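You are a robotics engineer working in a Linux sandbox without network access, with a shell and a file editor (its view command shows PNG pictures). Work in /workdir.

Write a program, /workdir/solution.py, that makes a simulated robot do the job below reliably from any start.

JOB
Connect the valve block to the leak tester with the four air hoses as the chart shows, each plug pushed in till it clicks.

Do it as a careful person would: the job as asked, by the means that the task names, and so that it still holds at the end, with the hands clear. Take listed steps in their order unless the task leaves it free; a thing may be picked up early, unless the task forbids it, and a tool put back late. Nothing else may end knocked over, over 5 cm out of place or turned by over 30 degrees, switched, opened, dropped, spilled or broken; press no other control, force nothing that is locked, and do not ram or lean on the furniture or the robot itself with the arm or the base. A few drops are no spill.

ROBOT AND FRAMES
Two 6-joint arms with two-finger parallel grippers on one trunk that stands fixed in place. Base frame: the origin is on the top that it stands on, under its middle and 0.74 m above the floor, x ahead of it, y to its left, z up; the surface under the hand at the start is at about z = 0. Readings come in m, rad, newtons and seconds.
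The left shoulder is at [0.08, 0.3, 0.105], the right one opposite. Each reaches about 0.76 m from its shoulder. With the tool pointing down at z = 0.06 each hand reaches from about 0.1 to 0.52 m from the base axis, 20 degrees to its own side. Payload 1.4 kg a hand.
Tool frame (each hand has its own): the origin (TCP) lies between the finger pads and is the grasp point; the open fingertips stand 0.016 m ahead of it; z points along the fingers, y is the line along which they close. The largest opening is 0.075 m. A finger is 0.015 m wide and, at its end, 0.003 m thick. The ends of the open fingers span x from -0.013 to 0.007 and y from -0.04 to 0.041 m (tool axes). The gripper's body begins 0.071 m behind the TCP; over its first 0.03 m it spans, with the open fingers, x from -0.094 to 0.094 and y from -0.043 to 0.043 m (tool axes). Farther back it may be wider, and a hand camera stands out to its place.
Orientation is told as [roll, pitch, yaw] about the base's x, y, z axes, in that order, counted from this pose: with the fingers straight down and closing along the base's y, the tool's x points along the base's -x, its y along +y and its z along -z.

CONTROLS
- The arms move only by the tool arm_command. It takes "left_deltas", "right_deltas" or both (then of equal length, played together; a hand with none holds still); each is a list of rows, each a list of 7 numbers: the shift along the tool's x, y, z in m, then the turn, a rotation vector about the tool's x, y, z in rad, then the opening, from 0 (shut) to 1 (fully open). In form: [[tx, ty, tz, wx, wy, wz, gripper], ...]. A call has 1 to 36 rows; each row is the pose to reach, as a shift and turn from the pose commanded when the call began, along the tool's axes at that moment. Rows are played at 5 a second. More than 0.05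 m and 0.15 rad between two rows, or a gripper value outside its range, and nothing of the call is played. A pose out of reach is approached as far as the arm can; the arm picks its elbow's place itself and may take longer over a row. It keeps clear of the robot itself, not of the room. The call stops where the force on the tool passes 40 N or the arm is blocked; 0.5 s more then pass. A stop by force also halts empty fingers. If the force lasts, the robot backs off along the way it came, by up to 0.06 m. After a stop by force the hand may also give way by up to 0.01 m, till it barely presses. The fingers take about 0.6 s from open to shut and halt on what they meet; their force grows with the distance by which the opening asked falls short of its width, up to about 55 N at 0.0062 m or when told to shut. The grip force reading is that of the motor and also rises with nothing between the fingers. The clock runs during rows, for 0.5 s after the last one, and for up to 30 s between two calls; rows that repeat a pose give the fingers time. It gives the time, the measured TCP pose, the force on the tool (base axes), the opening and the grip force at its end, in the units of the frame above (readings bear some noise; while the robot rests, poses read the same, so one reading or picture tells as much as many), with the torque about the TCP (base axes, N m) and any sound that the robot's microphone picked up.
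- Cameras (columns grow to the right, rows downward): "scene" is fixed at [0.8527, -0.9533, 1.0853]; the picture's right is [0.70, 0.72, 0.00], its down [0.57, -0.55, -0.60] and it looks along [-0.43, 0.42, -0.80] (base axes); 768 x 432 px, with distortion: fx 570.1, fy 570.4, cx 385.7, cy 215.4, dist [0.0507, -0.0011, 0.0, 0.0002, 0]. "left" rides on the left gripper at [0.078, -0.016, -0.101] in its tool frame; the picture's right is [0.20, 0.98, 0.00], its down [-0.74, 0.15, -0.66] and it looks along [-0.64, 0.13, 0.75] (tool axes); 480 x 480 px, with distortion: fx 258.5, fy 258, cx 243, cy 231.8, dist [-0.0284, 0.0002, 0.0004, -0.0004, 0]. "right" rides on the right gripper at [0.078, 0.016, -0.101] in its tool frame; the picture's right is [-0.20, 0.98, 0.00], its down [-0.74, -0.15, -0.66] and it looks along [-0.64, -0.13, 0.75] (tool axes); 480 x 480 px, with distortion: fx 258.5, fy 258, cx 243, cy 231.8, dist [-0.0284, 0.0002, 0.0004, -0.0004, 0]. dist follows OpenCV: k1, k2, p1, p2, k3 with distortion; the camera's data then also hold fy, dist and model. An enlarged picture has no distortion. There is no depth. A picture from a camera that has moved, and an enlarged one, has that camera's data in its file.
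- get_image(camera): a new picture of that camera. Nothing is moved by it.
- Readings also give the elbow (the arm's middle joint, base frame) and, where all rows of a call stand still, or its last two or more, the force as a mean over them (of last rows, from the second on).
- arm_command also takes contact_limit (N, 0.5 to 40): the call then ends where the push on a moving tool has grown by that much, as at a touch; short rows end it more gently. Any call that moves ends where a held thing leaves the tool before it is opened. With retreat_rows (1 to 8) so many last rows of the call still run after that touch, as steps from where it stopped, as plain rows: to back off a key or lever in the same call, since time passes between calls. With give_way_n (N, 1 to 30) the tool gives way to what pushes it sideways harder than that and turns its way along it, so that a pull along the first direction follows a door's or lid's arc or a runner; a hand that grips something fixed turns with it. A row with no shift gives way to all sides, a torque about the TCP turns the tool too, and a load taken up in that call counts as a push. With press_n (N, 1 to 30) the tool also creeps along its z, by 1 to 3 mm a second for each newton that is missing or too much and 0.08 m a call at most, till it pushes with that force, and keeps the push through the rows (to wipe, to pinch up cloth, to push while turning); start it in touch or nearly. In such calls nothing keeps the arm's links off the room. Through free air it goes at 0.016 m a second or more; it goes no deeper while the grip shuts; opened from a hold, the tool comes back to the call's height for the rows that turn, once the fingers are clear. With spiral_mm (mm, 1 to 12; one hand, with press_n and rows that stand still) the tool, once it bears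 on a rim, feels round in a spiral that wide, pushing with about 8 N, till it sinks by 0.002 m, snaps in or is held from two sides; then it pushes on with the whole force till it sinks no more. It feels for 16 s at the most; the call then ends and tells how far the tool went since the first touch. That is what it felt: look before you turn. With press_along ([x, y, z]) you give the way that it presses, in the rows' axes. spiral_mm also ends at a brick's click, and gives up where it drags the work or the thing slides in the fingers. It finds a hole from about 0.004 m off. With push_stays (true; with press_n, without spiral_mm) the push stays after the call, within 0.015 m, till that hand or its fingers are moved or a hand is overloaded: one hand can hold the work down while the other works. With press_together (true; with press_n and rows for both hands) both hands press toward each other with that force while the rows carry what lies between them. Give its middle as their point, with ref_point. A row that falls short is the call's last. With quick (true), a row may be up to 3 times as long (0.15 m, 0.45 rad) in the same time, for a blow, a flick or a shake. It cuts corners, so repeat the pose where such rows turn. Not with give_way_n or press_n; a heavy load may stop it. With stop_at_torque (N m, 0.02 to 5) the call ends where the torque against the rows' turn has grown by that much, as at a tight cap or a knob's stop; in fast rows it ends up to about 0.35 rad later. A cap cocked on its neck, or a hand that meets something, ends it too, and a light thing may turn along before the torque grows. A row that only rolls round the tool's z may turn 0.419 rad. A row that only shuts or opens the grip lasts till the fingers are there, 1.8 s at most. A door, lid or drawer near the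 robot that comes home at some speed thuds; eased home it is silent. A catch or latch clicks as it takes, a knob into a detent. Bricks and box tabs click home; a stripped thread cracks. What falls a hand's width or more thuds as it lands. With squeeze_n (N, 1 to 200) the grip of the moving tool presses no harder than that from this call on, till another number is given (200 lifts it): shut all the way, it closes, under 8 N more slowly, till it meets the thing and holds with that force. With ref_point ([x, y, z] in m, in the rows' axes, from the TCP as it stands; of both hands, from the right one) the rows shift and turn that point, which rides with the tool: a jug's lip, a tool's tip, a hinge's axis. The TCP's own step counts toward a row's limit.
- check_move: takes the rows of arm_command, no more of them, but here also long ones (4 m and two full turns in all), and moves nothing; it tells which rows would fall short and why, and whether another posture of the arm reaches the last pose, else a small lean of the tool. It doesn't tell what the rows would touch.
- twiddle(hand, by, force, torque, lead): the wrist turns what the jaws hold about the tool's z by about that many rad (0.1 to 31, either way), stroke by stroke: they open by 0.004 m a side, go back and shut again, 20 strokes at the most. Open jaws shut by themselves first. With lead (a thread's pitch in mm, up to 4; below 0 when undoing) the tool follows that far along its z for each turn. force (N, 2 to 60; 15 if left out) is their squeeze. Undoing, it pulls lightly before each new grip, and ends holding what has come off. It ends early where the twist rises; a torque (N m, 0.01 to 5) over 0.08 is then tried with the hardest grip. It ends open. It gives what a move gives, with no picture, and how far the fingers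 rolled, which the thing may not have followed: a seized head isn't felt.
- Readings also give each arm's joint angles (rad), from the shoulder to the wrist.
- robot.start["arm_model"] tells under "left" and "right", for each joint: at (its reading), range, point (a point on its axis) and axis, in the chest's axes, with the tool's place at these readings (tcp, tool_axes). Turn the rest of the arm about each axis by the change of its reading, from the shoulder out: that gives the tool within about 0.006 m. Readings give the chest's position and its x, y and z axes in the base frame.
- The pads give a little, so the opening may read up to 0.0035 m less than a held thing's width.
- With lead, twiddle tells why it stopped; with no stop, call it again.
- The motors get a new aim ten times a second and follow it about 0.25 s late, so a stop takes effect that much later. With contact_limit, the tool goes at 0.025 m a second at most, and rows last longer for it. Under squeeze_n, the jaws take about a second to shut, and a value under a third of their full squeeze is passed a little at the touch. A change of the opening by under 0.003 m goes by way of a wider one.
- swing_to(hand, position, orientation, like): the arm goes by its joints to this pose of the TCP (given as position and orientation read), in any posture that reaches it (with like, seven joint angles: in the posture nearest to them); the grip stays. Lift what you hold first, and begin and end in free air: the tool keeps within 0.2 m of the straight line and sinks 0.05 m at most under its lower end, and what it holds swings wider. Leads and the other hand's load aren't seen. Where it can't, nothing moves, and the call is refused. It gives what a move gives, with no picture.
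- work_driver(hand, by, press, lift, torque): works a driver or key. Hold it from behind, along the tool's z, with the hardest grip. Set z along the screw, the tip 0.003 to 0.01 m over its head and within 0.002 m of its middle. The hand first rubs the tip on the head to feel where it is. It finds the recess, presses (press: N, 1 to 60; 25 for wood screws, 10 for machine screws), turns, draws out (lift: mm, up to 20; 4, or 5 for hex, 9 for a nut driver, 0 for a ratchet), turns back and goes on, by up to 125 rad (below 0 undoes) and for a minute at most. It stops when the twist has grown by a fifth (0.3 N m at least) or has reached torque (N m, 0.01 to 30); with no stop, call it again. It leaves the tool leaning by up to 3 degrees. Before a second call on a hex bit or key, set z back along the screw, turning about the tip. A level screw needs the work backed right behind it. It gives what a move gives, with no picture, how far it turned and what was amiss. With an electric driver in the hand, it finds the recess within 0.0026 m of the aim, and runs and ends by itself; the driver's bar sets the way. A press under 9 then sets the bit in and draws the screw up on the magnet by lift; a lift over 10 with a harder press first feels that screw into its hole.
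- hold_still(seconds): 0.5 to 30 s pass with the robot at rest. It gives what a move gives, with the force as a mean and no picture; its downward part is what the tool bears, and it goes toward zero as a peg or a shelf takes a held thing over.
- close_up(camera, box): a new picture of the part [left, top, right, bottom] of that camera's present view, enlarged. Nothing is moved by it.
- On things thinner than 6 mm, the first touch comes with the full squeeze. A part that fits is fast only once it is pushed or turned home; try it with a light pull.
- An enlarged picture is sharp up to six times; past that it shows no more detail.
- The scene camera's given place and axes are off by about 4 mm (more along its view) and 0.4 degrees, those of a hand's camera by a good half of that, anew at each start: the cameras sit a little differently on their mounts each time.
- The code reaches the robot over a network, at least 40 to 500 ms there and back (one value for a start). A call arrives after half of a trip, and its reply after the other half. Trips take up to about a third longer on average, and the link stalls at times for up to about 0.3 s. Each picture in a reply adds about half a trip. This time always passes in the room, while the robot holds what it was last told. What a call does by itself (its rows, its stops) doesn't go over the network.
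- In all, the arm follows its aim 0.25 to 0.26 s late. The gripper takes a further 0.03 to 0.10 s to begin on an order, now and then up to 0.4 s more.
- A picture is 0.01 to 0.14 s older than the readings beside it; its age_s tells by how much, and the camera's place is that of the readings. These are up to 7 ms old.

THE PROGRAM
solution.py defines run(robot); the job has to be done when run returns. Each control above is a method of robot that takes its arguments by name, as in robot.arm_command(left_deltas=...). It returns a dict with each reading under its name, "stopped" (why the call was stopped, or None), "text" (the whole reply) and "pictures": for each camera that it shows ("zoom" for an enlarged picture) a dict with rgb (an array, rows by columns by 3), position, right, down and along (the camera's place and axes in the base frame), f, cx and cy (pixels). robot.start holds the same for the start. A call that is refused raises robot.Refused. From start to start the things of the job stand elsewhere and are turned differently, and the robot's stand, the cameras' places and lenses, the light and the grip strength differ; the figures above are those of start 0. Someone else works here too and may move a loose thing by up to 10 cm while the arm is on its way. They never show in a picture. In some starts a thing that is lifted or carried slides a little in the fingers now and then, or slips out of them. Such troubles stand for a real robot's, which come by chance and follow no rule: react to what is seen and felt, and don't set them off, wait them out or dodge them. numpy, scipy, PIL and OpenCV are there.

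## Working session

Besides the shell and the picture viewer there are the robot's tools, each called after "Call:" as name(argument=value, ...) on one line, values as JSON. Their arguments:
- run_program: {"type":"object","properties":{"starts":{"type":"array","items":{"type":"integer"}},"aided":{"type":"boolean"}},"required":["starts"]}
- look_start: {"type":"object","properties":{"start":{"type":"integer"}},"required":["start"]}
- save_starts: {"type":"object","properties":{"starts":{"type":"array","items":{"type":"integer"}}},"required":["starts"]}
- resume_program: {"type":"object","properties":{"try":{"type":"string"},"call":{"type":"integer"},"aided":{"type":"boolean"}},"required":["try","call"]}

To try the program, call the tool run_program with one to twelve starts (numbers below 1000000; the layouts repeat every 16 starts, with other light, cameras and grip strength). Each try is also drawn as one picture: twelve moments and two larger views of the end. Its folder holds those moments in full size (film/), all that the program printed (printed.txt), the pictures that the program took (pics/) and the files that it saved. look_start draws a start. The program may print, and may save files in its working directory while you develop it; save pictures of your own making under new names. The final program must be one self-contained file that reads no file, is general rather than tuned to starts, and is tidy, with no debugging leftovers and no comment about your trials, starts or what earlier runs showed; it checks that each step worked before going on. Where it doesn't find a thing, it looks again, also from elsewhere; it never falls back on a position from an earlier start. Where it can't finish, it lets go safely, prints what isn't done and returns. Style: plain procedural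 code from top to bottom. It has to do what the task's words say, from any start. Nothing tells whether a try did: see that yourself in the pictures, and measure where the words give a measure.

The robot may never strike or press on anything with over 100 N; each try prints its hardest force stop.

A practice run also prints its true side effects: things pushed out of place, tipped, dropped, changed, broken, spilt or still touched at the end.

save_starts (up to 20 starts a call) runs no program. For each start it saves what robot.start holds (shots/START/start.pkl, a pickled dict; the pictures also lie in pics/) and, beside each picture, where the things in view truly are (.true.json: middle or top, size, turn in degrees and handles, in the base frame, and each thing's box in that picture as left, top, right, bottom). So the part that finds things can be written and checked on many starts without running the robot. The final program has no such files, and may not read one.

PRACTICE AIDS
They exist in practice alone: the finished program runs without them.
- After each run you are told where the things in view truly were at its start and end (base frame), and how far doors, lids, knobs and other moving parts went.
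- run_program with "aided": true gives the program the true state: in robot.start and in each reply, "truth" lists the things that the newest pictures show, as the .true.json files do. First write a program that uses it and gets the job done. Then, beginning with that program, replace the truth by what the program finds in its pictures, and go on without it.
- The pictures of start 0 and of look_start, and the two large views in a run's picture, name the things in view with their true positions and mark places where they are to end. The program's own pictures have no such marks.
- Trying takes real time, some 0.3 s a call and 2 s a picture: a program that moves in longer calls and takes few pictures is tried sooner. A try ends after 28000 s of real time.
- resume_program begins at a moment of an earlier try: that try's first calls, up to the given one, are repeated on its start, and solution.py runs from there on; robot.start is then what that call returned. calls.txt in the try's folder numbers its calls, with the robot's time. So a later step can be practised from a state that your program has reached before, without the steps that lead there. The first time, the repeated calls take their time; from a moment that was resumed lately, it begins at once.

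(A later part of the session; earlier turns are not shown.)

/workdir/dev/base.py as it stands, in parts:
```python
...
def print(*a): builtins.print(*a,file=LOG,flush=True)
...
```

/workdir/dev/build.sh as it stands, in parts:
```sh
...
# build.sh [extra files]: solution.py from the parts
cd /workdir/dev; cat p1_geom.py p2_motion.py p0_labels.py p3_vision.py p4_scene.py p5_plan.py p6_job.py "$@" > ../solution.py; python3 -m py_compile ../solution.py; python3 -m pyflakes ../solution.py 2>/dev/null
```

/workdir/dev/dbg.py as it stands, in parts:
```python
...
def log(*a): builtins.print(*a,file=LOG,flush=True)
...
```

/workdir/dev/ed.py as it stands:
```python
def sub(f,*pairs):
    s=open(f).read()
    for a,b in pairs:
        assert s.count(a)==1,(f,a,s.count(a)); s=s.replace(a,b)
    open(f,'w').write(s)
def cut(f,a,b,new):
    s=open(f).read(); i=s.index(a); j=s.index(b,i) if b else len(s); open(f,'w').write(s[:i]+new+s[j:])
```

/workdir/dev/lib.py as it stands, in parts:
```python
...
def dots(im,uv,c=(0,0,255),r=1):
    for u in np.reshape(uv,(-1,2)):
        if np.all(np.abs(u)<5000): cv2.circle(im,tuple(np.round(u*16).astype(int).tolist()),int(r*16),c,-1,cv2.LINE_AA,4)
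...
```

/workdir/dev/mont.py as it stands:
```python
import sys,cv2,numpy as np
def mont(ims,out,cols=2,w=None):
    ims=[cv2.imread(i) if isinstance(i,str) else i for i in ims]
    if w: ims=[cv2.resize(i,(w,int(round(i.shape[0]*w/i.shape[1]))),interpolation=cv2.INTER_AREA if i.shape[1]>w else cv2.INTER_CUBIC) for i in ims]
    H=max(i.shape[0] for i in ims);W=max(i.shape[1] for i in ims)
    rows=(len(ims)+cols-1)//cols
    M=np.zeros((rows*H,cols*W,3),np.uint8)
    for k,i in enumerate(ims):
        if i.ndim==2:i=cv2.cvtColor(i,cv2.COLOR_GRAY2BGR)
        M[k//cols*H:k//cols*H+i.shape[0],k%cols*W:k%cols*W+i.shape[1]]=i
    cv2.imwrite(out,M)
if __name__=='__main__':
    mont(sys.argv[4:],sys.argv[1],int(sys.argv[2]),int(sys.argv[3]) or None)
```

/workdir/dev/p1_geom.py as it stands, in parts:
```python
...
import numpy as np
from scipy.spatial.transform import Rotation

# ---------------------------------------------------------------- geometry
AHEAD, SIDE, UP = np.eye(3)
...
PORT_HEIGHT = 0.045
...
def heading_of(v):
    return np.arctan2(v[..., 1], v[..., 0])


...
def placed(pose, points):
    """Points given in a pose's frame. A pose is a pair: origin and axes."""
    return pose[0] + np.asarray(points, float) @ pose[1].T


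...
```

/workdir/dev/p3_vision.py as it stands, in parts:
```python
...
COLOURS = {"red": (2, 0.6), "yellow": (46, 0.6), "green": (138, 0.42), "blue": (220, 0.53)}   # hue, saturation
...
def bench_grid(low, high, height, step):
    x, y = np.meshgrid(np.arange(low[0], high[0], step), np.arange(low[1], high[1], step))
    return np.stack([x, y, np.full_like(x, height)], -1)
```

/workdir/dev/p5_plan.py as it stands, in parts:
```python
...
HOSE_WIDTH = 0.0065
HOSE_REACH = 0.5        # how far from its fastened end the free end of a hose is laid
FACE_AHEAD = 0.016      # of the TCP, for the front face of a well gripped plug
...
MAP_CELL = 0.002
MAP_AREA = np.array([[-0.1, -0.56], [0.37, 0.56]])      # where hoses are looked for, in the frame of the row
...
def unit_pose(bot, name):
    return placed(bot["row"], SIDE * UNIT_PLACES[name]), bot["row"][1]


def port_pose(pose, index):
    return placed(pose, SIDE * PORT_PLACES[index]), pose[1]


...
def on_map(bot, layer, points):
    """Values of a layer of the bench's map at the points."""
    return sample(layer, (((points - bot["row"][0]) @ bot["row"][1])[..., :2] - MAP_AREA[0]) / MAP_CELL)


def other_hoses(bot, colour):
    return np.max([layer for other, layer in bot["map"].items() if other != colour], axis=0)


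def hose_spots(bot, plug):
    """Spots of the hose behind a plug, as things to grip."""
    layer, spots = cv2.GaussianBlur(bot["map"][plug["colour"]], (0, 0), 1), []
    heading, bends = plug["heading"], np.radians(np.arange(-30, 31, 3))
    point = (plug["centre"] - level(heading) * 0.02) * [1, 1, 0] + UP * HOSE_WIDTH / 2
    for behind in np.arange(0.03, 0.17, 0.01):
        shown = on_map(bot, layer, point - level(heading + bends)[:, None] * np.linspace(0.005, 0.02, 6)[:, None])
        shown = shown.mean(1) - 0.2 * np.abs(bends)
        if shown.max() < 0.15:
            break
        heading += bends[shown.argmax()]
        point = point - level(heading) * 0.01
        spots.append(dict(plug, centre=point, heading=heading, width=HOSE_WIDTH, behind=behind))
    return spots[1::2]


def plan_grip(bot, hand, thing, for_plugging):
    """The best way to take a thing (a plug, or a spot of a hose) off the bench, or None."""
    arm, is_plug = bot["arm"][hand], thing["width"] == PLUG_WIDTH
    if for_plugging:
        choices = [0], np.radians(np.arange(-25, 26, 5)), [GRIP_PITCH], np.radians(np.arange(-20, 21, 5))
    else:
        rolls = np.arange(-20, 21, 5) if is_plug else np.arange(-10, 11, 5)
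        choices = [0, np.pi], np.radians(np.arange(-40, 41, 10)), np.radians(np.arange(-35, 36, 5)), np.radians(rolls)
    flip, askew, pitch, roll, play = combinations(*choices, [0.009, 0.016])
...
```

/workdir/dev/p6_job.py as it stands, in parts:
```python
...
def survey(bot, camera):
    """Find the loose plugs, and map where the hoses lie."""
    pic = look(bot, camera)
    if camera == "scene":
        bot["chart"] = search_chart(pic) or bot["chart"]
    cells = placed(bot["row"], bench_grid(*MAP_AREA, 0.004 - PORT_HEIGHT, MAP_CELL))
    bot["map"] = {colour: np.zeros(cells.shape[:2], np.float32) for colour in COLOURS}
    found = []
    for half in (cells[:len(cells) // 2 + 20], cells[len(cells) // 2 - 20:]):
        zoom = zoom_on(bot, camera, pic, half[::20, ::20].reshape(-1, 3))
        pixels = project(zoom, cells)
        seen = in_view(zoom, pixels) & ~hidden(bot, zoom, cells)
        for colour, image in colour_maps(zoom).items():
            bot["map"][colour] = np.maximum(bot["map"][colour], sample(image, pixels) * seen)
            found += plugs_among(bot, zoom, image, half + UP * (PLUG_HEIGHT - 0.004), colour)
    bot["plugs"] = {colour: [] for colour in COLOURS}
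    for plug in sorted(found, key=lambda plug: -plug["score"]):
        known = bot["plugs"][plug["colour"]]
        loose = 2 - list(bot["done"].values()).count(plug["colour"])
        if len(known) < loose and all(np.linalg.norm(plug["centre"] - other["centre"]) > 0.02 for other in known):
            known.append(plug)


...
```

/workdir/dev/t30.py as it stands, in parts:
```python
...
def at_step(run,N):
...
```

View /workdir/view/a.png

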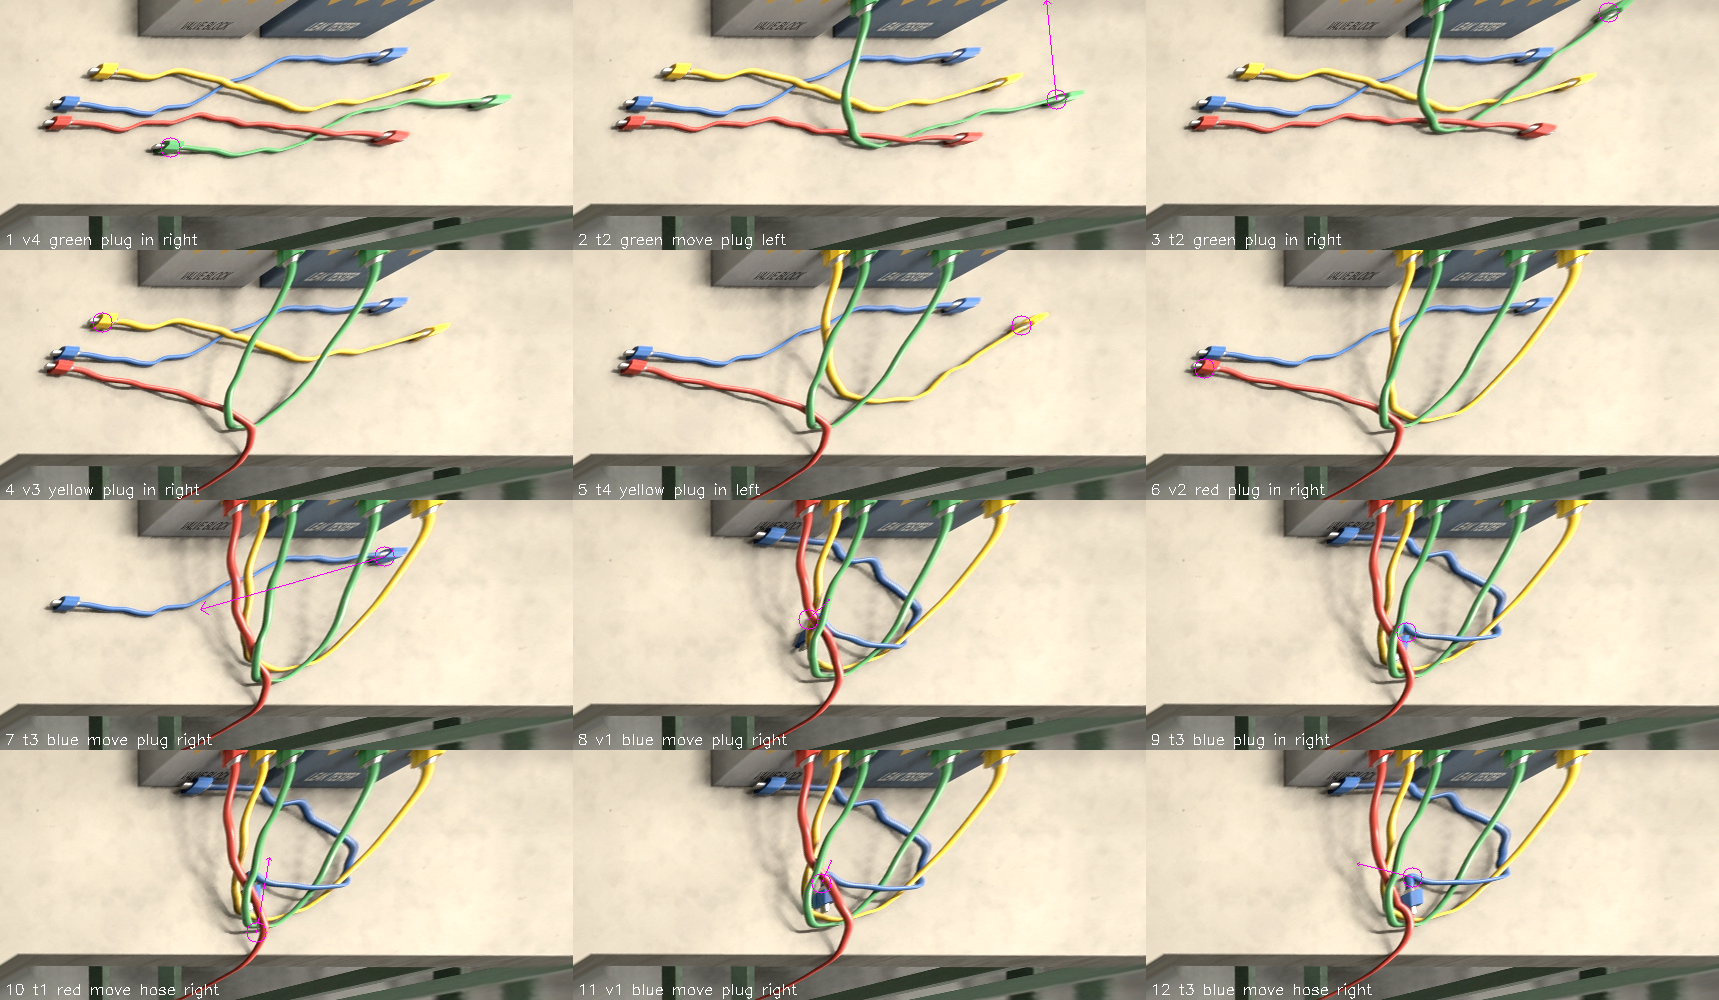

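```bash
cd /workdir/dev && ./step.sh 019_start43 6 | head -60; ./step.sh 019_start41 7 1| tail -22;  ./step.sh 019_start41 10 1 | tail -28;  ./step.sh 019_start41 14 1 | tail -22
```

```text
plan_step (((valve,1,red),plug in),right,cost 0.28 op 0.031,red [536.4,-436.1] 272 deg 0.86 b0.00,R(h,p,r)=[272.0,3.0,-10.0],-> roll -10)
  064_r sight red [542.1,-434.8] 272 deg 0.93 b0.00 (true,r,[556.0,-439.0,8.0],90)
  065_r sight red [540.7,-434.9] 272 deg 0.93 b0.00 (true,r,[556.0,-439.0,8.0],90)
  grip_on_bench True 0.014 dz [-0.9,0.1,-1.3] F [-0.8,0.5,9.8]
 take True
  066_rz gripped_plug tip [33.0,0.1,2.0] pitch -5.0 ahead 14.5
  067_rz gripped_plug tip [32.9,-0.1,0.8] pitch -7.0 ahead 14.0
  068 [24.7,-7.4,-3.7] u[-0.7,0.5,0.6] T366,-445,42 88
  069 [10.7,-2.3,0.5] u[-0.8,1.1,0.4] T351,-440,46 88
  070 [4.0,0.5,-1.0] u[-0.6,0.7,0.4] T345,-438,44 89
 line_up True
  071 [-5.0,0.3,0.5] u[-0.5,1.0,0.6] T336,-438,46 89
  072? [-7.6,-0.2,-0.0] u[-0.5,1.0,0.6] T334,-438,46 87
  073? [-12.2,-0.3,-0.4] u[-0.5,1.0,0.6] T331,-438,46 87
  074? [-13.9,-0.3,-0.4] u[-0.5,1.0,0.6] T330,-438,46 87
  075? [-16.1,-0.4,0.0] u[-0.5,1.0,0.6] T329,-438,46 87
  076? [-20.9,-0.6,0.1] u[-0.5,1.0,0.6] T325,-438,46 88
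  077? [-15.5,0.5,-0.7] u[-0.5,1.0,0.6] T325,-438,46 88
  078? [-12.1,1.7,-1.0] u[-0.5,1.0,0.6] T325,-438,46 88
 push_home False
  079? [-12.0,2.0,-0.9] u[-0.5,1.0,0.6] T325,-438,45 89
  080? [-11.0,2.2,-1.0] u[-0.5,1.0,0.6] T325,-438,45 89
!!  [heard: pop]
  081? [63.8,-15.8,7.3] u[-0.5,1.0,0.6] T402,-454,60 74
  082_rz gripped_plug tip [32.9,-0.3,0.8] pitch -7.0 ahead 14.0
  083 [20.0,4.8,-1.9] u[-0.8,0.6,0.6] T361,-433,43 90
  084 [8.2,0.2,0.3] u[-0.9,0.7,0.5] T349,-438,46 89
  085 [5.5,-0.5,-1.1] u[-0.9,0.5,0.5] T346,-438,44 89
 line_up True
  086 [-5.6,0.3,0.6] u[-0.8,0.8,0.5] T336,-438,46 89
  087? [-8.1,0.2,0.2] u[-0.8,0.8,0.5] T334,-438,46 87
  088? [-12.3,0.1,0.2] u[-0.8,0.8,0.5] T331,-438,46 87
  089? [-14.6,0.1,0.1] u[-0.8,0.8,0.5] T330,-438,46 88
  090? [-19.7,0.2,0.4] u[-0.8,0.8,0.5] T325,-438,46 88
  091? [-15.4,1.1,-0.5] u[-0.8,0.8,0.5] T325,-438,46 88
  092? [-12.1,2.3,-0.8] u[-0.8,0.8,0.5] T325,-438,46 88
 push_home False
  093? [-12.1,2.7,-0.8] u[-0.8,0.8,0.5] T325,-438,45 89
  094? [-11.0,2.9,-0.8] u[-0.8,0.8,0.5] T325,-438,45 89
  095? [14.0,0.0,-0.8] u[-0.8,0.8,0.5] T351,-441,47 84
  096_rz gripped_plug tip [32.8,-0.3,0.8] pitch -7.0 ahead 14.0
  097 [19.1,1.7,-0.5] u[-0.6,0.8,0.6] T360,-436,45 89
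  098 [8.7,0.7,0.3] u[-0.9,0.8,0.5] T349,-437,46 89
  099 [3.1,-1.0,-1.1] u[-1.0,0.5,0.5] T344,-439,44 89
  100 [3.5,-0.8,0.2] u[-0.8,0.4,0.5] T344,-439,46 89
 line_up True
  101 [-5.0,0.4,0.6] u[-0.7,0.5,0.4] T336,-438,46 89
  102? [-8.4,0.1,0.1] u[-0.7,0.5,0.4] T334,-438,46 87
  103? [-12.7,-0.2,0.2] u[-0.7,0.5,0.4] T331,-438,46 87
  104? [-14.8,-0.1,0.0] u[-0.7,0.5,0.4] T330,-438,46 87
  105? [-19.4,-0.0,0.1] u[-0.7,0.5,0.4] T326,-438,46 88
  106? [-21.5,0.0,0.4] u[-0.7,0.5,0.4] T325,-438,46 88
  107? [-23.9,0.6,-0.4] u[-0.7,0.5,0.4] T325,-438,46 88
  108? [-16.4,0.9,-0.6] u[-0.7,0.5,0.4] T325,-438,46 88
  109? [-10.7,2.6,-1.0] u[-0.7,0.5,0.4] T326,-438,46 88
 push_home False
  110? [-11.3,2.6,-0.7] u[-0.7,0.5,0.4] T327,-438,45 89
  111? [-10.3,2.6,-0.8] u[-0.7,0.5,0.4] T327,-438,45 89
!!  [heard: pop]
  112 [44.5,-12.6,4.9] u[-1.2,-0.5,0.9] T392,-452,57 76
plan_step (((tester,2,blue),plug in),left,cost 2.92 op 0.033,blue [478.6,-6.5] 77 deg 0.82 b0.00,R(h,p,r)=[72.0,3.0,15.0],-> roll -37)
    #248 t=383.2 (7s) arm_c l n=15 [463.1,-3.6,72.5] F [-4.7,3.2,-1.7] op 0.033
  107_l sight blue [471.7,-7.9] 81 deg 0.94 b0.00 (true,b,[462.0,-4.0,8.0],89)
    #250 t=386.1 (3s) arm_c l n=4 [467.3,-11.9,47.9] F [-0.1,0.1,1.1] op 0.033
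  108_l sight blue [470.8,-8.3] 83 deg 0.93 b0.00 (true,b,[462.0,-4.0,8.0],89)
    #252 t=389.7 (4s) arm_c l n=7 [465.4,-11.0,18.2] F [0.0,-0.3,2.7] op 0.033
    #253 t=390.7 (2s) arm_c l n=1 [465.8,-10.1,18.2] F [0.6,-2.3,7.9] op 0.033
    #254 t=392.2 (4s) arm_c l n=1 [464.3,-9.1,16.5] F [0.7,-2.7,8.2] op 0.0204
    #255 t=397.9 (17s) arm_c l n=1 [468.1,-11.8,14.6] F [0.3,-1.8,5.8] op 0.0073
  grip_on_bench False 0.0073 dz [1.5,-0.3,-5.8] F [0.3,-1.8,5.8]
 take False
    #256 t=398.9 (4s) arm_c l n=1 [472.5,-12.5,17.8] F [-1.4,1.9,-1.2] op 0.0161 [stopped in row 1 (left hand): the force on the tool passed its limit at 40 N (the readin
!!  [stopped in row 1 (left hand): the force on the tool passed its limit at 40 N (the readings are from after the stop); the commanded pose is now the measured one]
    #257 t=400.0 (3s) swing l n=0 [472.3,-12.8,18.1] F [0.2,-0.2,-0.2] op 0.0161
 put_back None
    #258 t=401.6 (3s) arm_c l n=4 [472.3,-11.9,61.3] F [-4.1,4.9,-2.3] op 0.0245
    #259 t=406.6 (4s) arm_c l n=16 [238.0,305.5,203.4] F [1.8,-0.1,1.7] op 0.0245
do_step False t=407 real=891 call=259
  135 [-7.5,0.2,0.7] u[0.7,-0.8,-0.5] T333,-162,47 86
      ^bear 3 F [7.0,-0.7,2.3] c 5
    #328 t=551.0 (2s) arm_c r n=2 [352.6,-167.0,56.7] F [8.7,-1.0,1.0] op 0.0136
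  136 [-9.0,0.2,0.7] u[0.7,-0.6,-0.5] T332,-162,47 86
      ^bear 7 F [8.7,-1.0,1.0] c 5
    #330 t=552.8 (3s) arm_c r n=2 [350.7,-166.7,56.6] F [13.5,-1.3,2.3] op 0.0136
  137 [-9.8,0.2,0.7] u[0.8,-0.4,-0.4] T331,-163,47 86
      ^bear 11 F [13.5,-1.3,2.3] c 5
    #332 t=554.5 (3s) arm_c r n=2 [348.7,-166.7,56.6] F [17.3,-1.7,1.3] op 0.0136
  138 [-11.0,0.3,0.7] u[0.8,-0.1,-0.4] T330,-163,46 86
      ^bear 15 F [17.3,-1.7,1.3] c 5
    #334 t=556.6 (5s) arm_c r n=2 [348.0,-167.8,55.8] F [-0.7,1.2,-3.6] op 0.0136 [heard: snap,stopped in row 2 (right hand): the arm was blocked; the commanded pose is n
!!  [heard: snap,stopped in row 2 (right hand): the arm was blocked; the commanded pose is now the measured one]
    #335 t=557.6 (1s) swing r n=0 [349.9,-168.0,55.7] F [0.7,-0.4,0.4] op 0.0136
  139 [-15.1,0.5,0.6] u[0.8,-1.3,-0.6] T326,-163,46 87
      ^bear 19 F [0.7,-0.4,0.4] c 6
    #337 t=561.1 (4s) arm_c r n=2 [350.1,-167.5,56.1] F [2.2,0.0,-0.5] op 0.0136
  140 [-15.1,0.5,0.6] u[0.9,-1.4,-0.6] T326,-163,46 87
      ^bear 0 F [2.2,0.0,-0.5] c 6
    #339 t=563.0 (2s) arm_c r n=3 [352.5,-169.2,56.0] F [-3.9,0.0,-1.5] op 0.0136
  141 [-15.1,0.5,0.6] u[0.8,-1.7,-1.0] T326,-163,46 87
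      ^bear -6 F [-3.9,0.0,-1.5] c 6
    #341 t=564.7 (2s) arm_c r n=2 [350.4,-166.7,55.9] F [3.0,-0.1,-0.2] op 0.0136
 push_home True
 plug_in True
    #342 t=565.9 (2s) arm_c r n=1 [349.8,-166.1,56.1] F [2.3,0.0,0.9] op 0.0239
    #343 t=567.9 (3s) arm_c r n=6 [365.9,-162.9,101.2] F [-2.3,0.3,-2.0] op 0.0239
do_step True t=568 real=1239 call=343
    #451 t=762.6 (2s) arm_c r n=2 [341.7,-266.0,54.9] F [14.8,2.0,-1.6] op 0.014
  185 [-14.7,-0.1,-0.1] u[0.1,-0.1,-0.8] T325,-254,46 88
      ^bear 15 F [14.8,2.0,-1.6] c 7
    #453 t=764.3 (2s) arm_c r n=2 [336.1,-265.6,53.9] F [20.5,2.4,-3.3] op 0.014
  186 [-14.7,-0.1,-0.1] u[0.0,0.3,-0.8] T325,-254,46 88
      ^bear 19 F [20.5,2.4,-3.3] c 7
    #455 t=765.9 (2s) arm_c r n=2 [334.9,-265.5,53.4] F [23.2,0.8,-0.1] op 0.014
  187 [-14.7,-0.1,-0.1] u[0.0,0.5,-0.8] T325,-254,46 88
      ^bear 23 F [23.2,0.8,-0.1] c 7
    #457 t=768.4 (3s) arm_c r n=6 [342.3,-265.7,54.1] F [-0.7,-0.3,-0.2] op 0.014
  188 [-14.7,-0.1,-0.1] u[0.2,-1.1,-0.8] T325,-254,46 88
      ^bear 0 F [-0.7,-0.3,-0.2] c 7
    #459 t=771.5 (4s) arm_c r n=4 [347.8,-266.7,54.2] F [-8.9,-1.6,4.6] op 0.0139
  189 [-13.1,-0.1,-0.1] u[0.3,-2.0,-1.0] T327,-254,46 88
      ^bear -12 F [-8.9,-1.6,4.6] c 7
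    #461 t=773.4 (3s) arm_c r n=3 [345.3,-266.9,54.1] F [1.2,1.7,1.0] op 0.014
 push_home True
 plug_in True
    #462 t=774.5 (2s) arm_c r n=1 [345.1,-266.9,54.1] F [-1.3,0.4,-0.2] op 0.0237
    #463 t=776.5 (1s) arm_c r n=6 [362.9,-272.3,92.3] F [-3.4,0.8,0.2] op 0.0237
    #464 t=779.7 (2s) arm_c r n=6 [239.6,-306.4,208.9] F [0.9,-1.5,1.0] op 0.0237
do_step True t=780 real=1687 call=464
```

```bash
cd /workdir/dev && ./step.sh 019_start43 6 1 | sed -n '24,62p' | cut -c1-130; echo; python3 - <<'E'
import re,glob
# all pushes: click or not, forces
for f in sorted(glob.glob('../runs/01[5-9]*/log.txt')):
    seq=[];c0=None; T=None
    for l in open(f):
        l=l.replace("'","")
        if l.startswith('  sight_port'):
            m=re.search(r'true, \w, \[(\S+), (\S+), (\S+)\], (\d+)',l); T=m.groups() if m else None
        if l.startswith(' line_up'): seq=[]
        if l.startswith('  bear'):
            p=l.split(); seq.append((int(p[1]),int(p[-1]),T,float(re.findall(r'\[(\S+),',l)[1])))
        if l.startswith(' push_home') and seq:
            if seq[0][1]==seq[-1][1]: print(f[8:19],l.split()[1],' '.join('%d:%s/%.0f'%(s[0],s[2] and s[2][0][:3],s[3]) for s in seq[-9:]),seq[-1][2][1:])
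E
```

```text
  070 [4.0,0.5,-1.0] u[-0.6,0.7,0.4] T345,-438,44 89
    #186 t=255.5 (5s) arm_c r n=3 [326.8,-435.6,53.2] F [2.6,-1.1,-0.2] op 0.0139
 line_up True
    #187 t=256.5 (4s) arm_c r n=2 [321.8,-436.3,53.7] F [5.7,-1.7,0.1] op 0.0139
  071 [-5.0,0.3,0.5] u[-0.5,1.0,0.6] T336,-438,46 89
      ^bear 2 F [5.7,-1.7,0.1] c 2
    #189 t=257.7 (3s) arm_c r n=2 [318.8,-436.4,54.1] F [6.7,-1.4,0.9] op 0.0139
  072? [-7.6,-0.2,-0.0] u[-0.5,1.0,0.6] T334,-438,46 87
      ^bear 3 F [6.7,-1.4,0.9] c 2
    #191 t=261.4 (6s) arm_c r n=2 [314.6,-436.7,53.6] F [8.4,-1.1,-0.2] op 0.0139
  073? [-12.2,-0.3,-0.4] u[-0.5,1.0,0.6] T331,-438,46 87
      ^bear 7 F [8.4,-1.1,-0.2] c 2
    #193 t=264.8 (6s) arm_c r n=2 [312.7,-436.9,53.6] F [12.0,-1.5,-1.2] op 0.0139
  074? [-13.9,-0.3,-0.4] u[-0.5,1.0,0.6] T330,-438,46 87
      ^bear 11 F [12.0,-1.5,-1.2] c 2
    #195 t=268.2 (7s) arm_c r n=2 [310.5,-436.9,53.3] F [15.2,-1.3,-1.2] op 0.0139
  075? [-16.1,-0.4,0.0] u[-0.5,1.0,0.6] T329,-438,46 87
      ^bear 15 F [15.2,-1.3,-1.2] c 2
    #197 t=272.5 (8s) arm_c r n=2 [306.0,-436.9,53.1] F [20.4,-0.7,-0.9] op 0.0139 [heard: snap]
  076? [-20.9,-0.6,0.1] u[-0.5,1.0,0.6] T325,-438,46 88
      ^bear 19 F [20.4,-0.7,-0.9] c 3
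    #199 t=276.8 (7s) arm_c r n=5 [311.3,-435.6,53.0] F [0.5,1.3,-1.8] op 0.0139
  077? [-15.5,0.5,-0.7] u[-0.5,1.0,0.6] T325,-438,46 88
      ^bear 0 F [0.5,1.3,-1.8] c 3
    #201 t=280.7 (5s) arm_c r n=3 [314.6,-434.3,52.6] F [-5.2,0.8,0.0] op 0.0139
  078? [-12.1,1.7,-1.0] u[-0.5,1.0,0.6] T325,-438,46 88
      ^bear -6 F [-5.2,0.8,0.0] c 3
 push_home False
    #203 t=283.9 (6s) arm_c r n=2 [314.6,-434.4,52.4] F [-7.3,1.2,-1.6] op 0.0139
  079? [-12.0,2.0,-0.9] u[-0.5,1.0,0.6] T325,-438,45 89
      ^bear -4 F [-7.3,1.2,-1.6] c 3
    #205 t=287.4 (5s) arm_c r n=2 [315.6,-434.1,52.4] F [-11.3,0.4,-2.3] op 0.0139
  080? [-11.0,2.2,-1.0] u[-0.5,1.0,0.6] T325,-438,45 89
      ^bear -8 F [-11.3,0.4,-2.3] c 3
    #207 t=290.7 (7s) arm_c r n=2 [378.5,-447.3,65.5] F [-0.7,0.4,-0.8] op 0.0139 [heard: pop]
!!  [heard: pop]
  081? [63.8,-15.8,7.3] u[-0.5,1.0,0.6] T402,-454,60 74
      ^bear -12 F [-0.7,0.4,-0.8] c 3
    #209 t=294.7 (11s) arm_c r n=5 [356.8,-431.8,49.0] F [-3.2,0.5,-1.0] op 0.0139

015_start37 True 2:336/6 3:332/8 7:331/9 11:330/11 15:325/15 19:325/20 23:325/20 0:325/5 -12:326/-9 ('-392.0', '46.0', '88')
016_start36 True 2:336/5 3:331/7 7:330/11 11:325/13 15:325/17 19:325/22 23:325/24 0:325/2 -12:326/-9 ('-438.0', '45.0', '89')
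016_start37 True 2:337/6 3:334/7 7:331/10 11:330/13 15:325/16 19:325/20 23:325/23 0:325/1 -12:326/-8 ('-208.0', '46.0', '88')
016_start47 True 2:336/4 3:331/7 7:330/11 11:325/14 15:325/20 19:325/22 23:325/28 0:325/-0 -12:325/-10 ('-162.0', '45.0', '90')
019_start33 True 2:336/5 3:334/8 7:331/9 11:330/15 15:326/18 19:325/23 23:325/24 0:325/2 -12:326/-12 ('-484.0', '46.0', '87')
019_start41 True 2:336/4 3:334/7 7:331/10 11:330/12 15:325/15 19:325/20 23:325/23 0:325/-1 -12:327/-9 ('-254.0', '46.0', '88')
019_start43 False 2:336/4 3:334/6 7:331/8 11:330/12 15:326/15 19:325/21 23:325/24 0:325/0 -12:326/-9 ('-438.0', '46.0', '88')
```

```bash
cd /workdir/dev && grep -c "sight_port False" ../runs/01[5-9]*/log.txt | grep -v ":0"; grep -B1 "sight_port" ../runs/019_start43/log.txt | grep find_label | awk '{printf "%s ",$2}'; echo; python3 mont.py ../view/a.png 3 480 ../runs/019_start43/07{0,1,2}_r.png
```

```text
../runs/016_start47/log.txt:1
../runs/019_start40/log.txt:1
../runs/019_start43/log.txt:29
0.93 0.96 0.96 0.97 0.97 0.96 0.96 0.96 0.96 0.96 1.00 1.00 1.00 1.00 1.00 1.00 1.00 1.00 1.00 1.00 0.96 0.97 0.98 1.00 0.00 0.00 0.00 0.00 0.00 0.00 0.00 0.00 0.00 0.55 0.96 0.98 0.98 1.00 0.00 0.00 0.00 0.00 0.00 0.00 0.00 0.00 0.25 0.97 0.98 0.98 0.98 1.00 0.00 0.00 0.00 0.00 0.00 0.00 0.00 0.00 0.00 0.00 0.93 0.92 0.95 0.95 0.95 0.96 0.97 0.97 0.97 0.97 0.97 1.00 1.00 1.00 1.00 1.00 1.00 1.00 1.00 1.00 1.00 0.98 1.00 1.00 1.00 1.00 1.00 1.00 1.00 1.00 1.00 1.00 1.00 1.00 1.00 0.99 0.97 0.98 0.99 0.99 0.98 0.99 0.98 0.98 0.98 0.98 0.90 0.92 0.92 0.93 0.93 0.93 0.94 0.95 0.94 0.94 0.99 0.99 0.99 0.99 0.99 0.99 0.99 0.99 0.99 0.99 
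```

View /workdir/view/a.png

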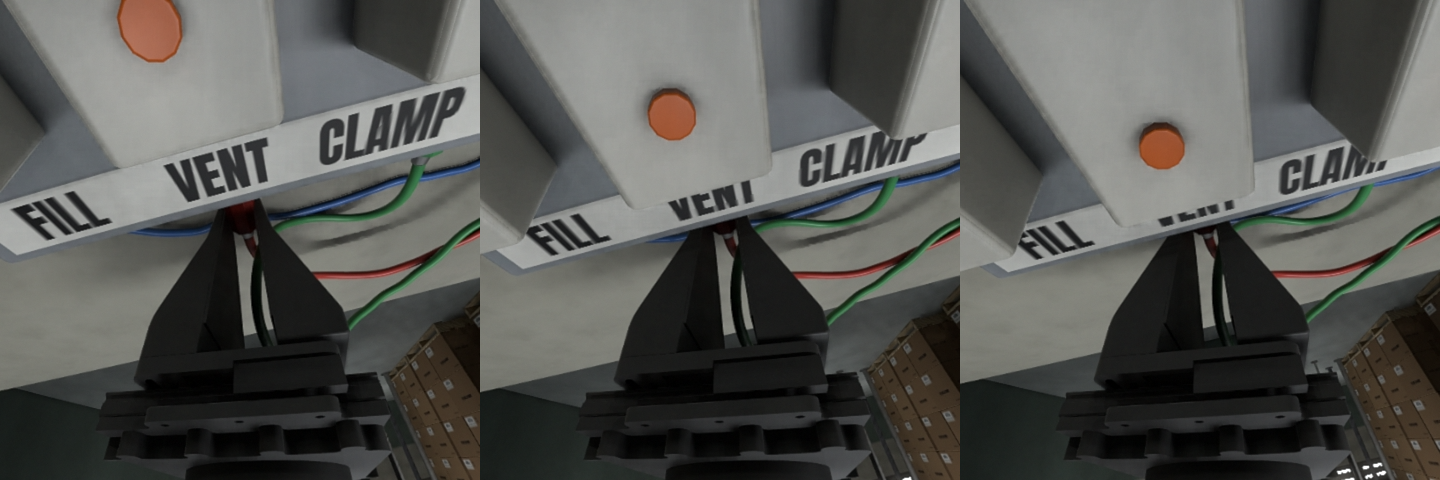

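```bash
cd /workdir/dev && cat t30.py lib.py; ./step.sh 019_start43 13; grep -n "survey\|plan_step None" ../runs/019_start44/log.txt | head -3; grep -n "locate_units\|learn_wiring\|calibrate" ../runs/019_start{44,33,40}/log.txt | cut -c1-200
```

```text
from lib import *
# replan offline at a step of a run: t30.py run picname(s) ; uses saved scene pictures
import re,lib
s=pickle.load(open('../shots/0/start.pkl','rb'))
class R: start=s
JOBS=[('tester',0,'red'),('tester',1,'green'),('tester',2,'blue'),('tester',3,'yellow'),('valve',0,'blue'),('valve',1,'red'),('valve',2,'yellow'),('valve',3,'green')]
def pose_s(R): return np.degrees(Rotation.from_matrix(R@TOOL_DOWN).as_euler('ZXY'))[[0,2,1]].__add__([180,0,0]).round().tolist()
def at_step(run,N):
    pics=[]; n=0
    for l in open('../runs/%s/log.txt'%run):
        m=re.match(r'\s+#(\d+) pic (\S+_sz?) ',l)
        if m: pics.append(m.group(2))
        if l.startswith(('plan_step ((','final')):
            n+=1
            if n==N: break
    ds=[load('../runs/%s/%s'%(run,p)) for p in pics[-3:]]; bot=make_bot(R); d=ds[0]; bot.update(row=d['row'],chart=d['chart'],done=dict(d['done']))
    for h in HANDS: bot['arm'][h]['at']=d.get('at',{h:UPRIGHT})[h]
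    it=iter([dict(x['pic'],position=x['pic']['position']+x['shift']) for x in ds]); lib.look=lambda *a:next(it); survey(bot,'scene'); return bot
def show(r): print(r and (r[:2],r[2]['hand'],'%.2f'%r[2]['cost'],mm(r[2]['thing']['centre'][:2]),round(np.degrees(r[2]['thing']['heading'])),pose_s(r[2]['pose'][1]),np.degrees(r[3]).round() if r[1]=='plug in' else (mm(r[3][0]),pose_s(r[3][1]))))
if __name__=='__main__':
  for a in sys.argv[1:]:
    run,N,*drop=a.split(':'); bot=at_step(run,int(N))
    for k in drop: bot['done'].pop(('tester',int(k)-1))
    t=time.time(); show(plan_step(bot,[j for j in JOBS if j[:2] not in bot['done']],[])); print('   %.1fs'%(time.time()-t))
import os,pickle,glob,json,sys,time
D='/workdir/dev/'
for _f in ('p1_geom','p2_motion','p0_labels','p3_vision','p4_scene','p5_plan','p6_job'):
    if os.path.exists(D+_f+'.py'): exec(compile(open(D+_f+'.py').read(),_f,'exec'))
from mont import mont
def load(f):
    f=os.path.splitext(f)[0]; d=pickle.load(open(f+'.pkl','rb'))
    if 'rgb' not in d['pic']: d['pic']['rgb']=cv2.imread(f+'.png')[:,:,::-1].copy()
    return d
def tool_of(d,h='right'): return read_pose(d['read'],h)
def dots(im,uv,c=(0,0,255),r=1):
    for u in np.reshape(uv,(-1,2)):
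        if np.all(np.abs(u)<5000): cv2.circle(im,tuple(np.round(u*16).astype(int).tolist()),int(r*16),c,-1,cv2.LINE_AA,4)
def bgr(p): return p['rgb'][:,:,::-1].copy()
def fake_zoom(pic,box):
    w,h=pic['rgb'].shape[1::-1]; s=min(w/(box[2]-box[0]),h/(box[3]-box[1]),6); c=np.array([box[0]+box[2],box[1]+box[3]])/2
    z={k:pic[k] for k in('position','right','down','along')}; z['f']=pic['f']*s; z['cx']=w/2-(c[0]-pic['cx'])*s; z['cy']=h/2-(c[1]-pic['cy'])*s
    u,v=np.meshgrid(np.arange(w),np.arange(h)); rays=np.stack([(u-z['cx'])/z['f'],(v-z['cy'])/z['f'],0*u+1.],-1)@camera_axes(pic).T+pic['position']
    return z,rays
def replay(full0,zooms):
    def look(bot,camera,box=None):
        bot['picture']=full=dict(full0,position=full0['position']+bot['scene shift'])
        if box is None: return full
        z,rays=fake_zoom(full0,box); z['rgb']=sample(full0['rgb'],project(full0,rays))
        for p in sorted(zooms,key=lambda p:p['f']):
            uv=project(p,rays); m=in_view(p,uv); z['rgb'][m]=sample(p['rgb'],uv)[m]
        return dict(z,position=full['position'])
    globals()['look']=look

def mm(v): return (np.asarray(v)*1000).round(1).tolist()
def deg(R): return np.degrees(turn_of(R)).round(1).tolist()
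plan_step (((tester,3,yellow),move plug),right,cost 0.49 op 0.034,yellow [295.2,-65.2] 126 deg 0.96 b0.00,R(h,p,r)=[296.0,10.0,0.0],-> [289.1,1.1,20.5] R(h,p,r)=[320.0,10
  234_r sight yellow [293.5,-60.4] 124 deg 0.91 b0.00 (true,y,[306.0,-54.0,8.0],90)
  235_r sight None (true,y,[306.0,-54.0,8.0],90)
 take False
 put_back None
do_step False t=834 real=2028 call=551
117:survey scene r(492,-677,272,0.84) r(519,-90,75,0.79) y(401,-596,270,0.86) y(420,-17,105,0.69) g(536,-473,268,0.78) g(455,88,88,0.68) b(458,-663,270,0.86) b(372,-91,86,0.75)
213:survey scene r(492,-676,272,0.83) r(521,-90,84,0.72) y(401,-596,270,0.86) y(420,-17,105,0.69) g(449,89,101,0.64) b(458,-663,270,0.85) b(372,-91,86,0.75)
252:survey scene r(493,-676,272,0.83) r(506,-86,73,0.81) y(401,-596,270,0.86) y(420,-18,105,0.72) g(293,52,133,0.65) b(458,-663,270,0.86) b(373,-91,86,0.76)
../runs/019_start44/log.txt:96:locate_units True [308.0, -315.3, 45.0] [0.0, 0.0, -0.3] [0.0, 0.0, 0.0]
../runs/019_start44/log.txt:99:learn_wiring [('tester', 0, 'red'), ('tester', 1, 'green'), ('tester', 2, 'blue'), ('tester', 3, 'yellow'), ('valve', 0, 'blue'), ('valve', 1, 'red'), ('valve', 2, 'yell
../runs/019_start44/log.txt:106:calibrate left [24.0, 31.0, -25.0, 2.0, 9.0, -42.0]
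../runs/019_start44/log.txt:113:calibrate right [-24.0, -44.0, 53.0, -23.0, 22.0, -32.0]
../runs/019_start33/log.txt:11:locate_units True [316.9, -297.0, 45.0] [0.0, 0.0, -0.0] [-1.2, 3.5, -7.3]
../runs/019_start33/log.txt:14:learn_wiring [('tester', 0, 'red'), ('tester', 1, 'green'), ('tester', 2, 'blue'), ('tester', 3, 'yellow'), ('valve', 0, 'blue'), ('valve', 1, 'red'), ('valve', 2, 'yell
../runs/019_start33/log.txt:21:calibrate left [15.0, -4.0, 3.0, -16.0, 29.0, -26.0]
../runs/019_start33/log.txt:28:calibrate right [-16.0, 10.0, -7.0, 11.0, -38.0, 25.0]
../runs/019_start40/log.txt:11:locate_units True [318.8, -302.9, 45.0] [0.0, 0.0, -0.1] [0.5, -0.8, 1.6]
../runs/019_start40/log.txt:14:learn_wiring [('tester', 0, 'red'), ('tester', 1, 'green'), ('tester', 2, 'blue'), ('tester', 3, 'yellow'), ('valve', 0, 'blue'), ('valve', 1, 'red'), ('valve', 2, 'yell
../runs/019_start40/log.txt:21:calibrate left [1.0, 35.0, -15.0, 15.0, 45.0, -19.0]
../runs/019_start40/log.txt:28:calibrate right [-38.0, 16.0, -17.0, 21.0, -45.0, -57.0]
```

```bash
cd /workdir/dev && python3 - <<'E'
import cv2,numpy as np
a=cv2.imread('../runs/019_start44/001_s.png'); b=[cv2.resize(cv2.imread('../runs/019_start43/23%d_r.png'%k),(432,432)) for k in (4,5)]
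cv2.imwrite('../view/a.png',np.hstack([a]+b))
E
sed -n 1,96p ../runs/019_start44/log.txt | grep -o "pic [0-9]*_[a-z]*" | awk '{printf "%s ",$2}'
```

```text
001_s 002_sz 003_sz 004_sz 005_sz 006_sz 007_sz 008_sz 009_sz 010_s 011_sz 012_sz 013_sz 014_sz 015_sz 016_sz 017_sz 018_sz 019_r 020_rz 021_rz 022_rz 023_rz 024_rz 025_rz 026_rz 027_rz 028_s 029_sz 030_sz 031_sz 032_sz 033_sz 034_sz 035_sz 036_sz 037_r 038_rz 039_rz 040_rz 041_rz 042_rz 043_rz 044_rz 045_rz 046_s 047_sz 048_sz 049_sz 050_sz 051_sz 052_sz 053_sz 054_sz 055_r 056_rz 057_rz 058_rz 059_rz 060_rz 061_rz 062_rz 063_rz 064_s 065_sz 066_sz 067_sz 068_sz 069_sz 070_sz 071_sz 072_sz 073_r 074_rz 075_rz 076_rz 077_rz 078_rz 079_rz 
```

View /workdir/view/a.png

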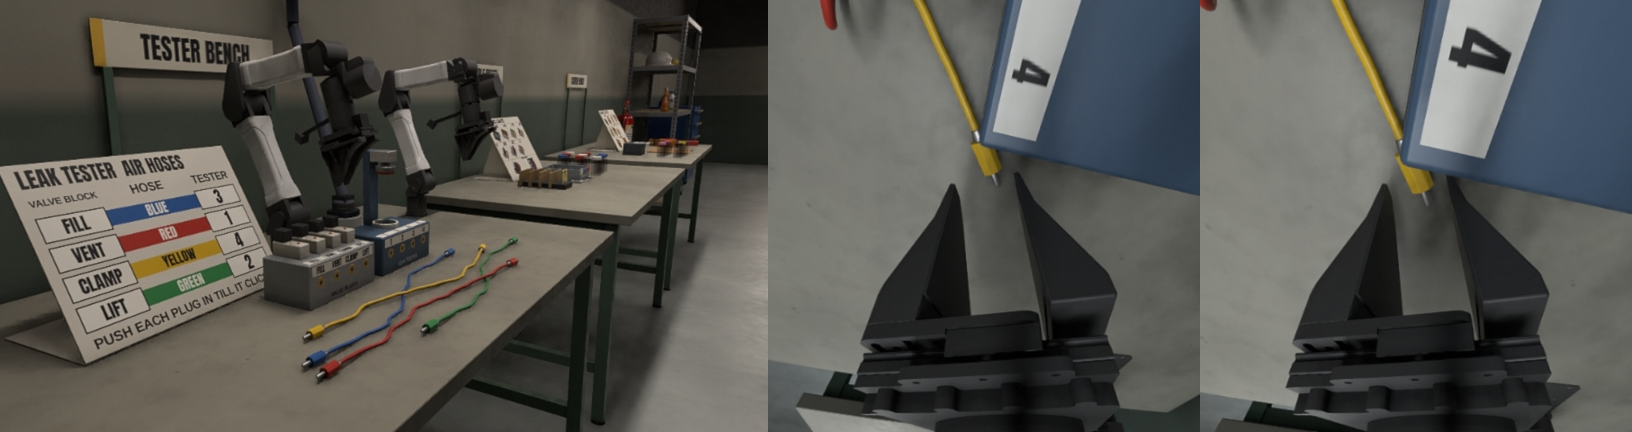

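```bash
cd /workdir/dev && python3 - <<'E'
from ed import *
sub('p1_geom.py',('from scipy.spatial.transform import Rotation\n','from scipy.sparse import csgraph\nfrom scipy.spatial import KDTree\nfrom scipy.spatial.transform import Rotation\n'))
cut('p5_plan.py','def hose_spots(','def plan_grip(','''def trace_hose(bot, colour, start):
    """Points along a hose, a centimetre apart, from near start to as far as the map shows it, also under others."""
    own = cv2.GaussianBlur(bot["map"][colour], (0, 0), 1)
    passable = cv2.dilate(np.maximum(own, other_hoses(bot, colour)), np.ones((7, 7))) > 0.25
    if own.max() < 0.3:
        return np.zeros((0, 3))
    cells, shown = bot["cells"][passable], np.minimum(own[passable], 0.6)
    steps = KDTree(cells).sparse_distance_matrix(KDTree(cells), 2.3 * MAP_CELL, output_type="coo_matrix")
    steps.data /= 0.1 + shown[steps.row] * shown[steps.col] * 4
    first = np.argmin(np.linalg.norm(cells - start, axis=1) + (shown < 0.3))
    far, before = csgraph.dijkstra(steps.tocsr(), indices=first, return_predecessors=True)
    gain = np.zeros(len(cells))
    for k in np.argsort(far)[1:np.isfinite(far).sum()]:
        gain[k] = gain[before[k]] + shown[k] - 0.2
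    path = [gain.argmax()]
    while path[-1] != first:
        path.append(before[path[-1]])
    points = cells[path[::-1]]
    arcs = np.r_[0, np.cumsum(np.linalg.norm(np.diff(points, axis=0), axis=1))]
    return np.array([np.interp(np.arange(0, arcs[-1], 0.01), arcs, values) for values in points.T]).T


def fastened_at(bot, colour):
    """Where the hose leaves its plug that is in, or None."""
    return next((placed(port_pose(unit_pose(bot, name), index), AHEAD * 0.05)
                 for (name, index), fastened in bot["done"].items() if fastened == colour), None)


def hose_spots(bot, colour, plug):
    """Spots of a hose as things to grip, each with its distance behind the plug. For a plug that was not seen
    (None), they are found from the hose's other end."""
    ends = [end["centre"] for end in [plug] + bot["plugs"][colour] if end] + [fastened_at(bot, colour)]
    points = [] if ends[0] is None else trace_hose(bot, colour, ends[0])
    spots = []
    for k in range(2, len(points) - 2, 2):
        arc, heading = 0.01 * k + np.linalg.norm(points[0] - ends[0]), heading_of(points[k + 2] - points[k - 2])
        behind, heading = (arc, heading + np.pi) if plug else (max(HOSE_LENGTH - arc, 0.04), heading)
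        out = (points[k] - bot["row"][0]) @ bot["row"][1][:, 0]
        if 0.035 < behind < 0.42 and out < BENCH_EDGE - 0.015 and on_map(bot, bot["map"][colour], points[k]) > 0.3:
            spots.append({"centre": points[k], "heading": heading, "colour": colour, "width": HOSE_WIDTH,
                          "behind": behind})
    return spots


def lying_on(bot, colour):
    """The colours of the hoses that lie across a loose one."""
    points = trace_hose(bot, colour, bot["plugs"][colour][0]["centre"])
    gaps = np.linspace(points[:-1], points[1:], 5, endpoint=False).reshape(-1, 3)
    gaps = gaps[on_map(bot, bot["map"][colour], gaps) < 0.15] if len(gaps) else gaps
    return [other for other in COLOURS if len(gaps) and np.sum(on_map(bot, bot["map"][other], gaps) > 0.5) > 1]


''')
sub('p5_plan.py',('HOSE_REACH = 0.5 ','HOSE_LENGTH = 0.6\nBENCH_EDGE = 0.315      # in front of the ports\nHOSE_REACH = 0.5 '))
sub('p6_job.py',('''    cells = placed(bot["row"], bench_grid(*MAP_AREA, 0.004 - PORT_HEIGHT, MAP_CELL))''','''    cells = bot["cells"] = placed(bot["row"], bench_grid(*MAP_AREA, 0.004 - PORT_HEIGHT, MAP_CELL))'''))
E
cat > t40.py <<'E'
from t30 import *
ims=[]
for a in sys.argv[1:]:
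    run,N=a.split(':'); bot=at_step(run,int(N)); C={'red':(0,0,255),'yellow':(0,220,220),'green':(0,200,0),'blue':(255,80,0)}
    im=sum(bot['map'][c][...,None]*np.array(C[c]) for c in C).clip(0,255).astype(np.uint8).transpose(1,0,2).copy()
    t=time.time(); txt=a[4:]
    for c in C:
        own=bot['plugs'][c]; f=fastened_at(bot,c)
        if list(bot['done'].values()).count(c)==2 or (not own and f is None): continue
        P=trace_hose(bot,c,own[0]['centre'] if own else f)
        dots(im,((((P-bot['row'][0])@bot['row'][1])[:,:2]-MAP_AREA[0])/MAP_CELL)[:,::-1],(255,255,255),1)
        txt+=' %s%d'%(c[0],len(P))+('<'+''.join(o[0] for o in lying_on(bot,c)) if own else '')
    cv2.putText(im,txt,(4,228),0,0.5,(255,255,255),1); ims.append(im); print(txt,'%.1fs'%(time.time()-t))
while len(ims)%3: ims.append(0*ims[0])
cv2.imwrite('../view/a.png',np.vstack([np.hstack(ims[k:k+3]) for k in range(0,len(ims),3)]))
E
python3 t40.py 019_start{43,46,33,35,40,41,44,48}:1 019_start44:7 019_start44:8 018_start46:8 018_start43:15 019_start40:12 019_start35:11 019_start48:10
```

```text
start43:1 r66<g y66<b g66< b66< 0.4s
start46:1 r66< y66< g65< b66< 0.6s
start33:1 r66< y66< g66<ry b66< 0.7s
start35:1 r66<y y66<r g66< b66< 0.5s
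start40:1 r67< y66< g67<b b64<rg 0.5s
start41:1 r66<b y66< g66< b66<r 0.5s
start44:1 r66< y67< g66<r b66<y 0.6s
start48:1 r66< y66< g66< b66<r 0.5s
start44:7 r37 b65<ryg 0.2s
start44:8 r36 b3< 0.1s
start46:8 y53<rgb g39 b53<ryg 0.3s
start43:15 y40 0.0s
start40:12 y15< b55<r 0.2s
start35:11 b6< 0.1s
start48:10 y25< 0.1s
```

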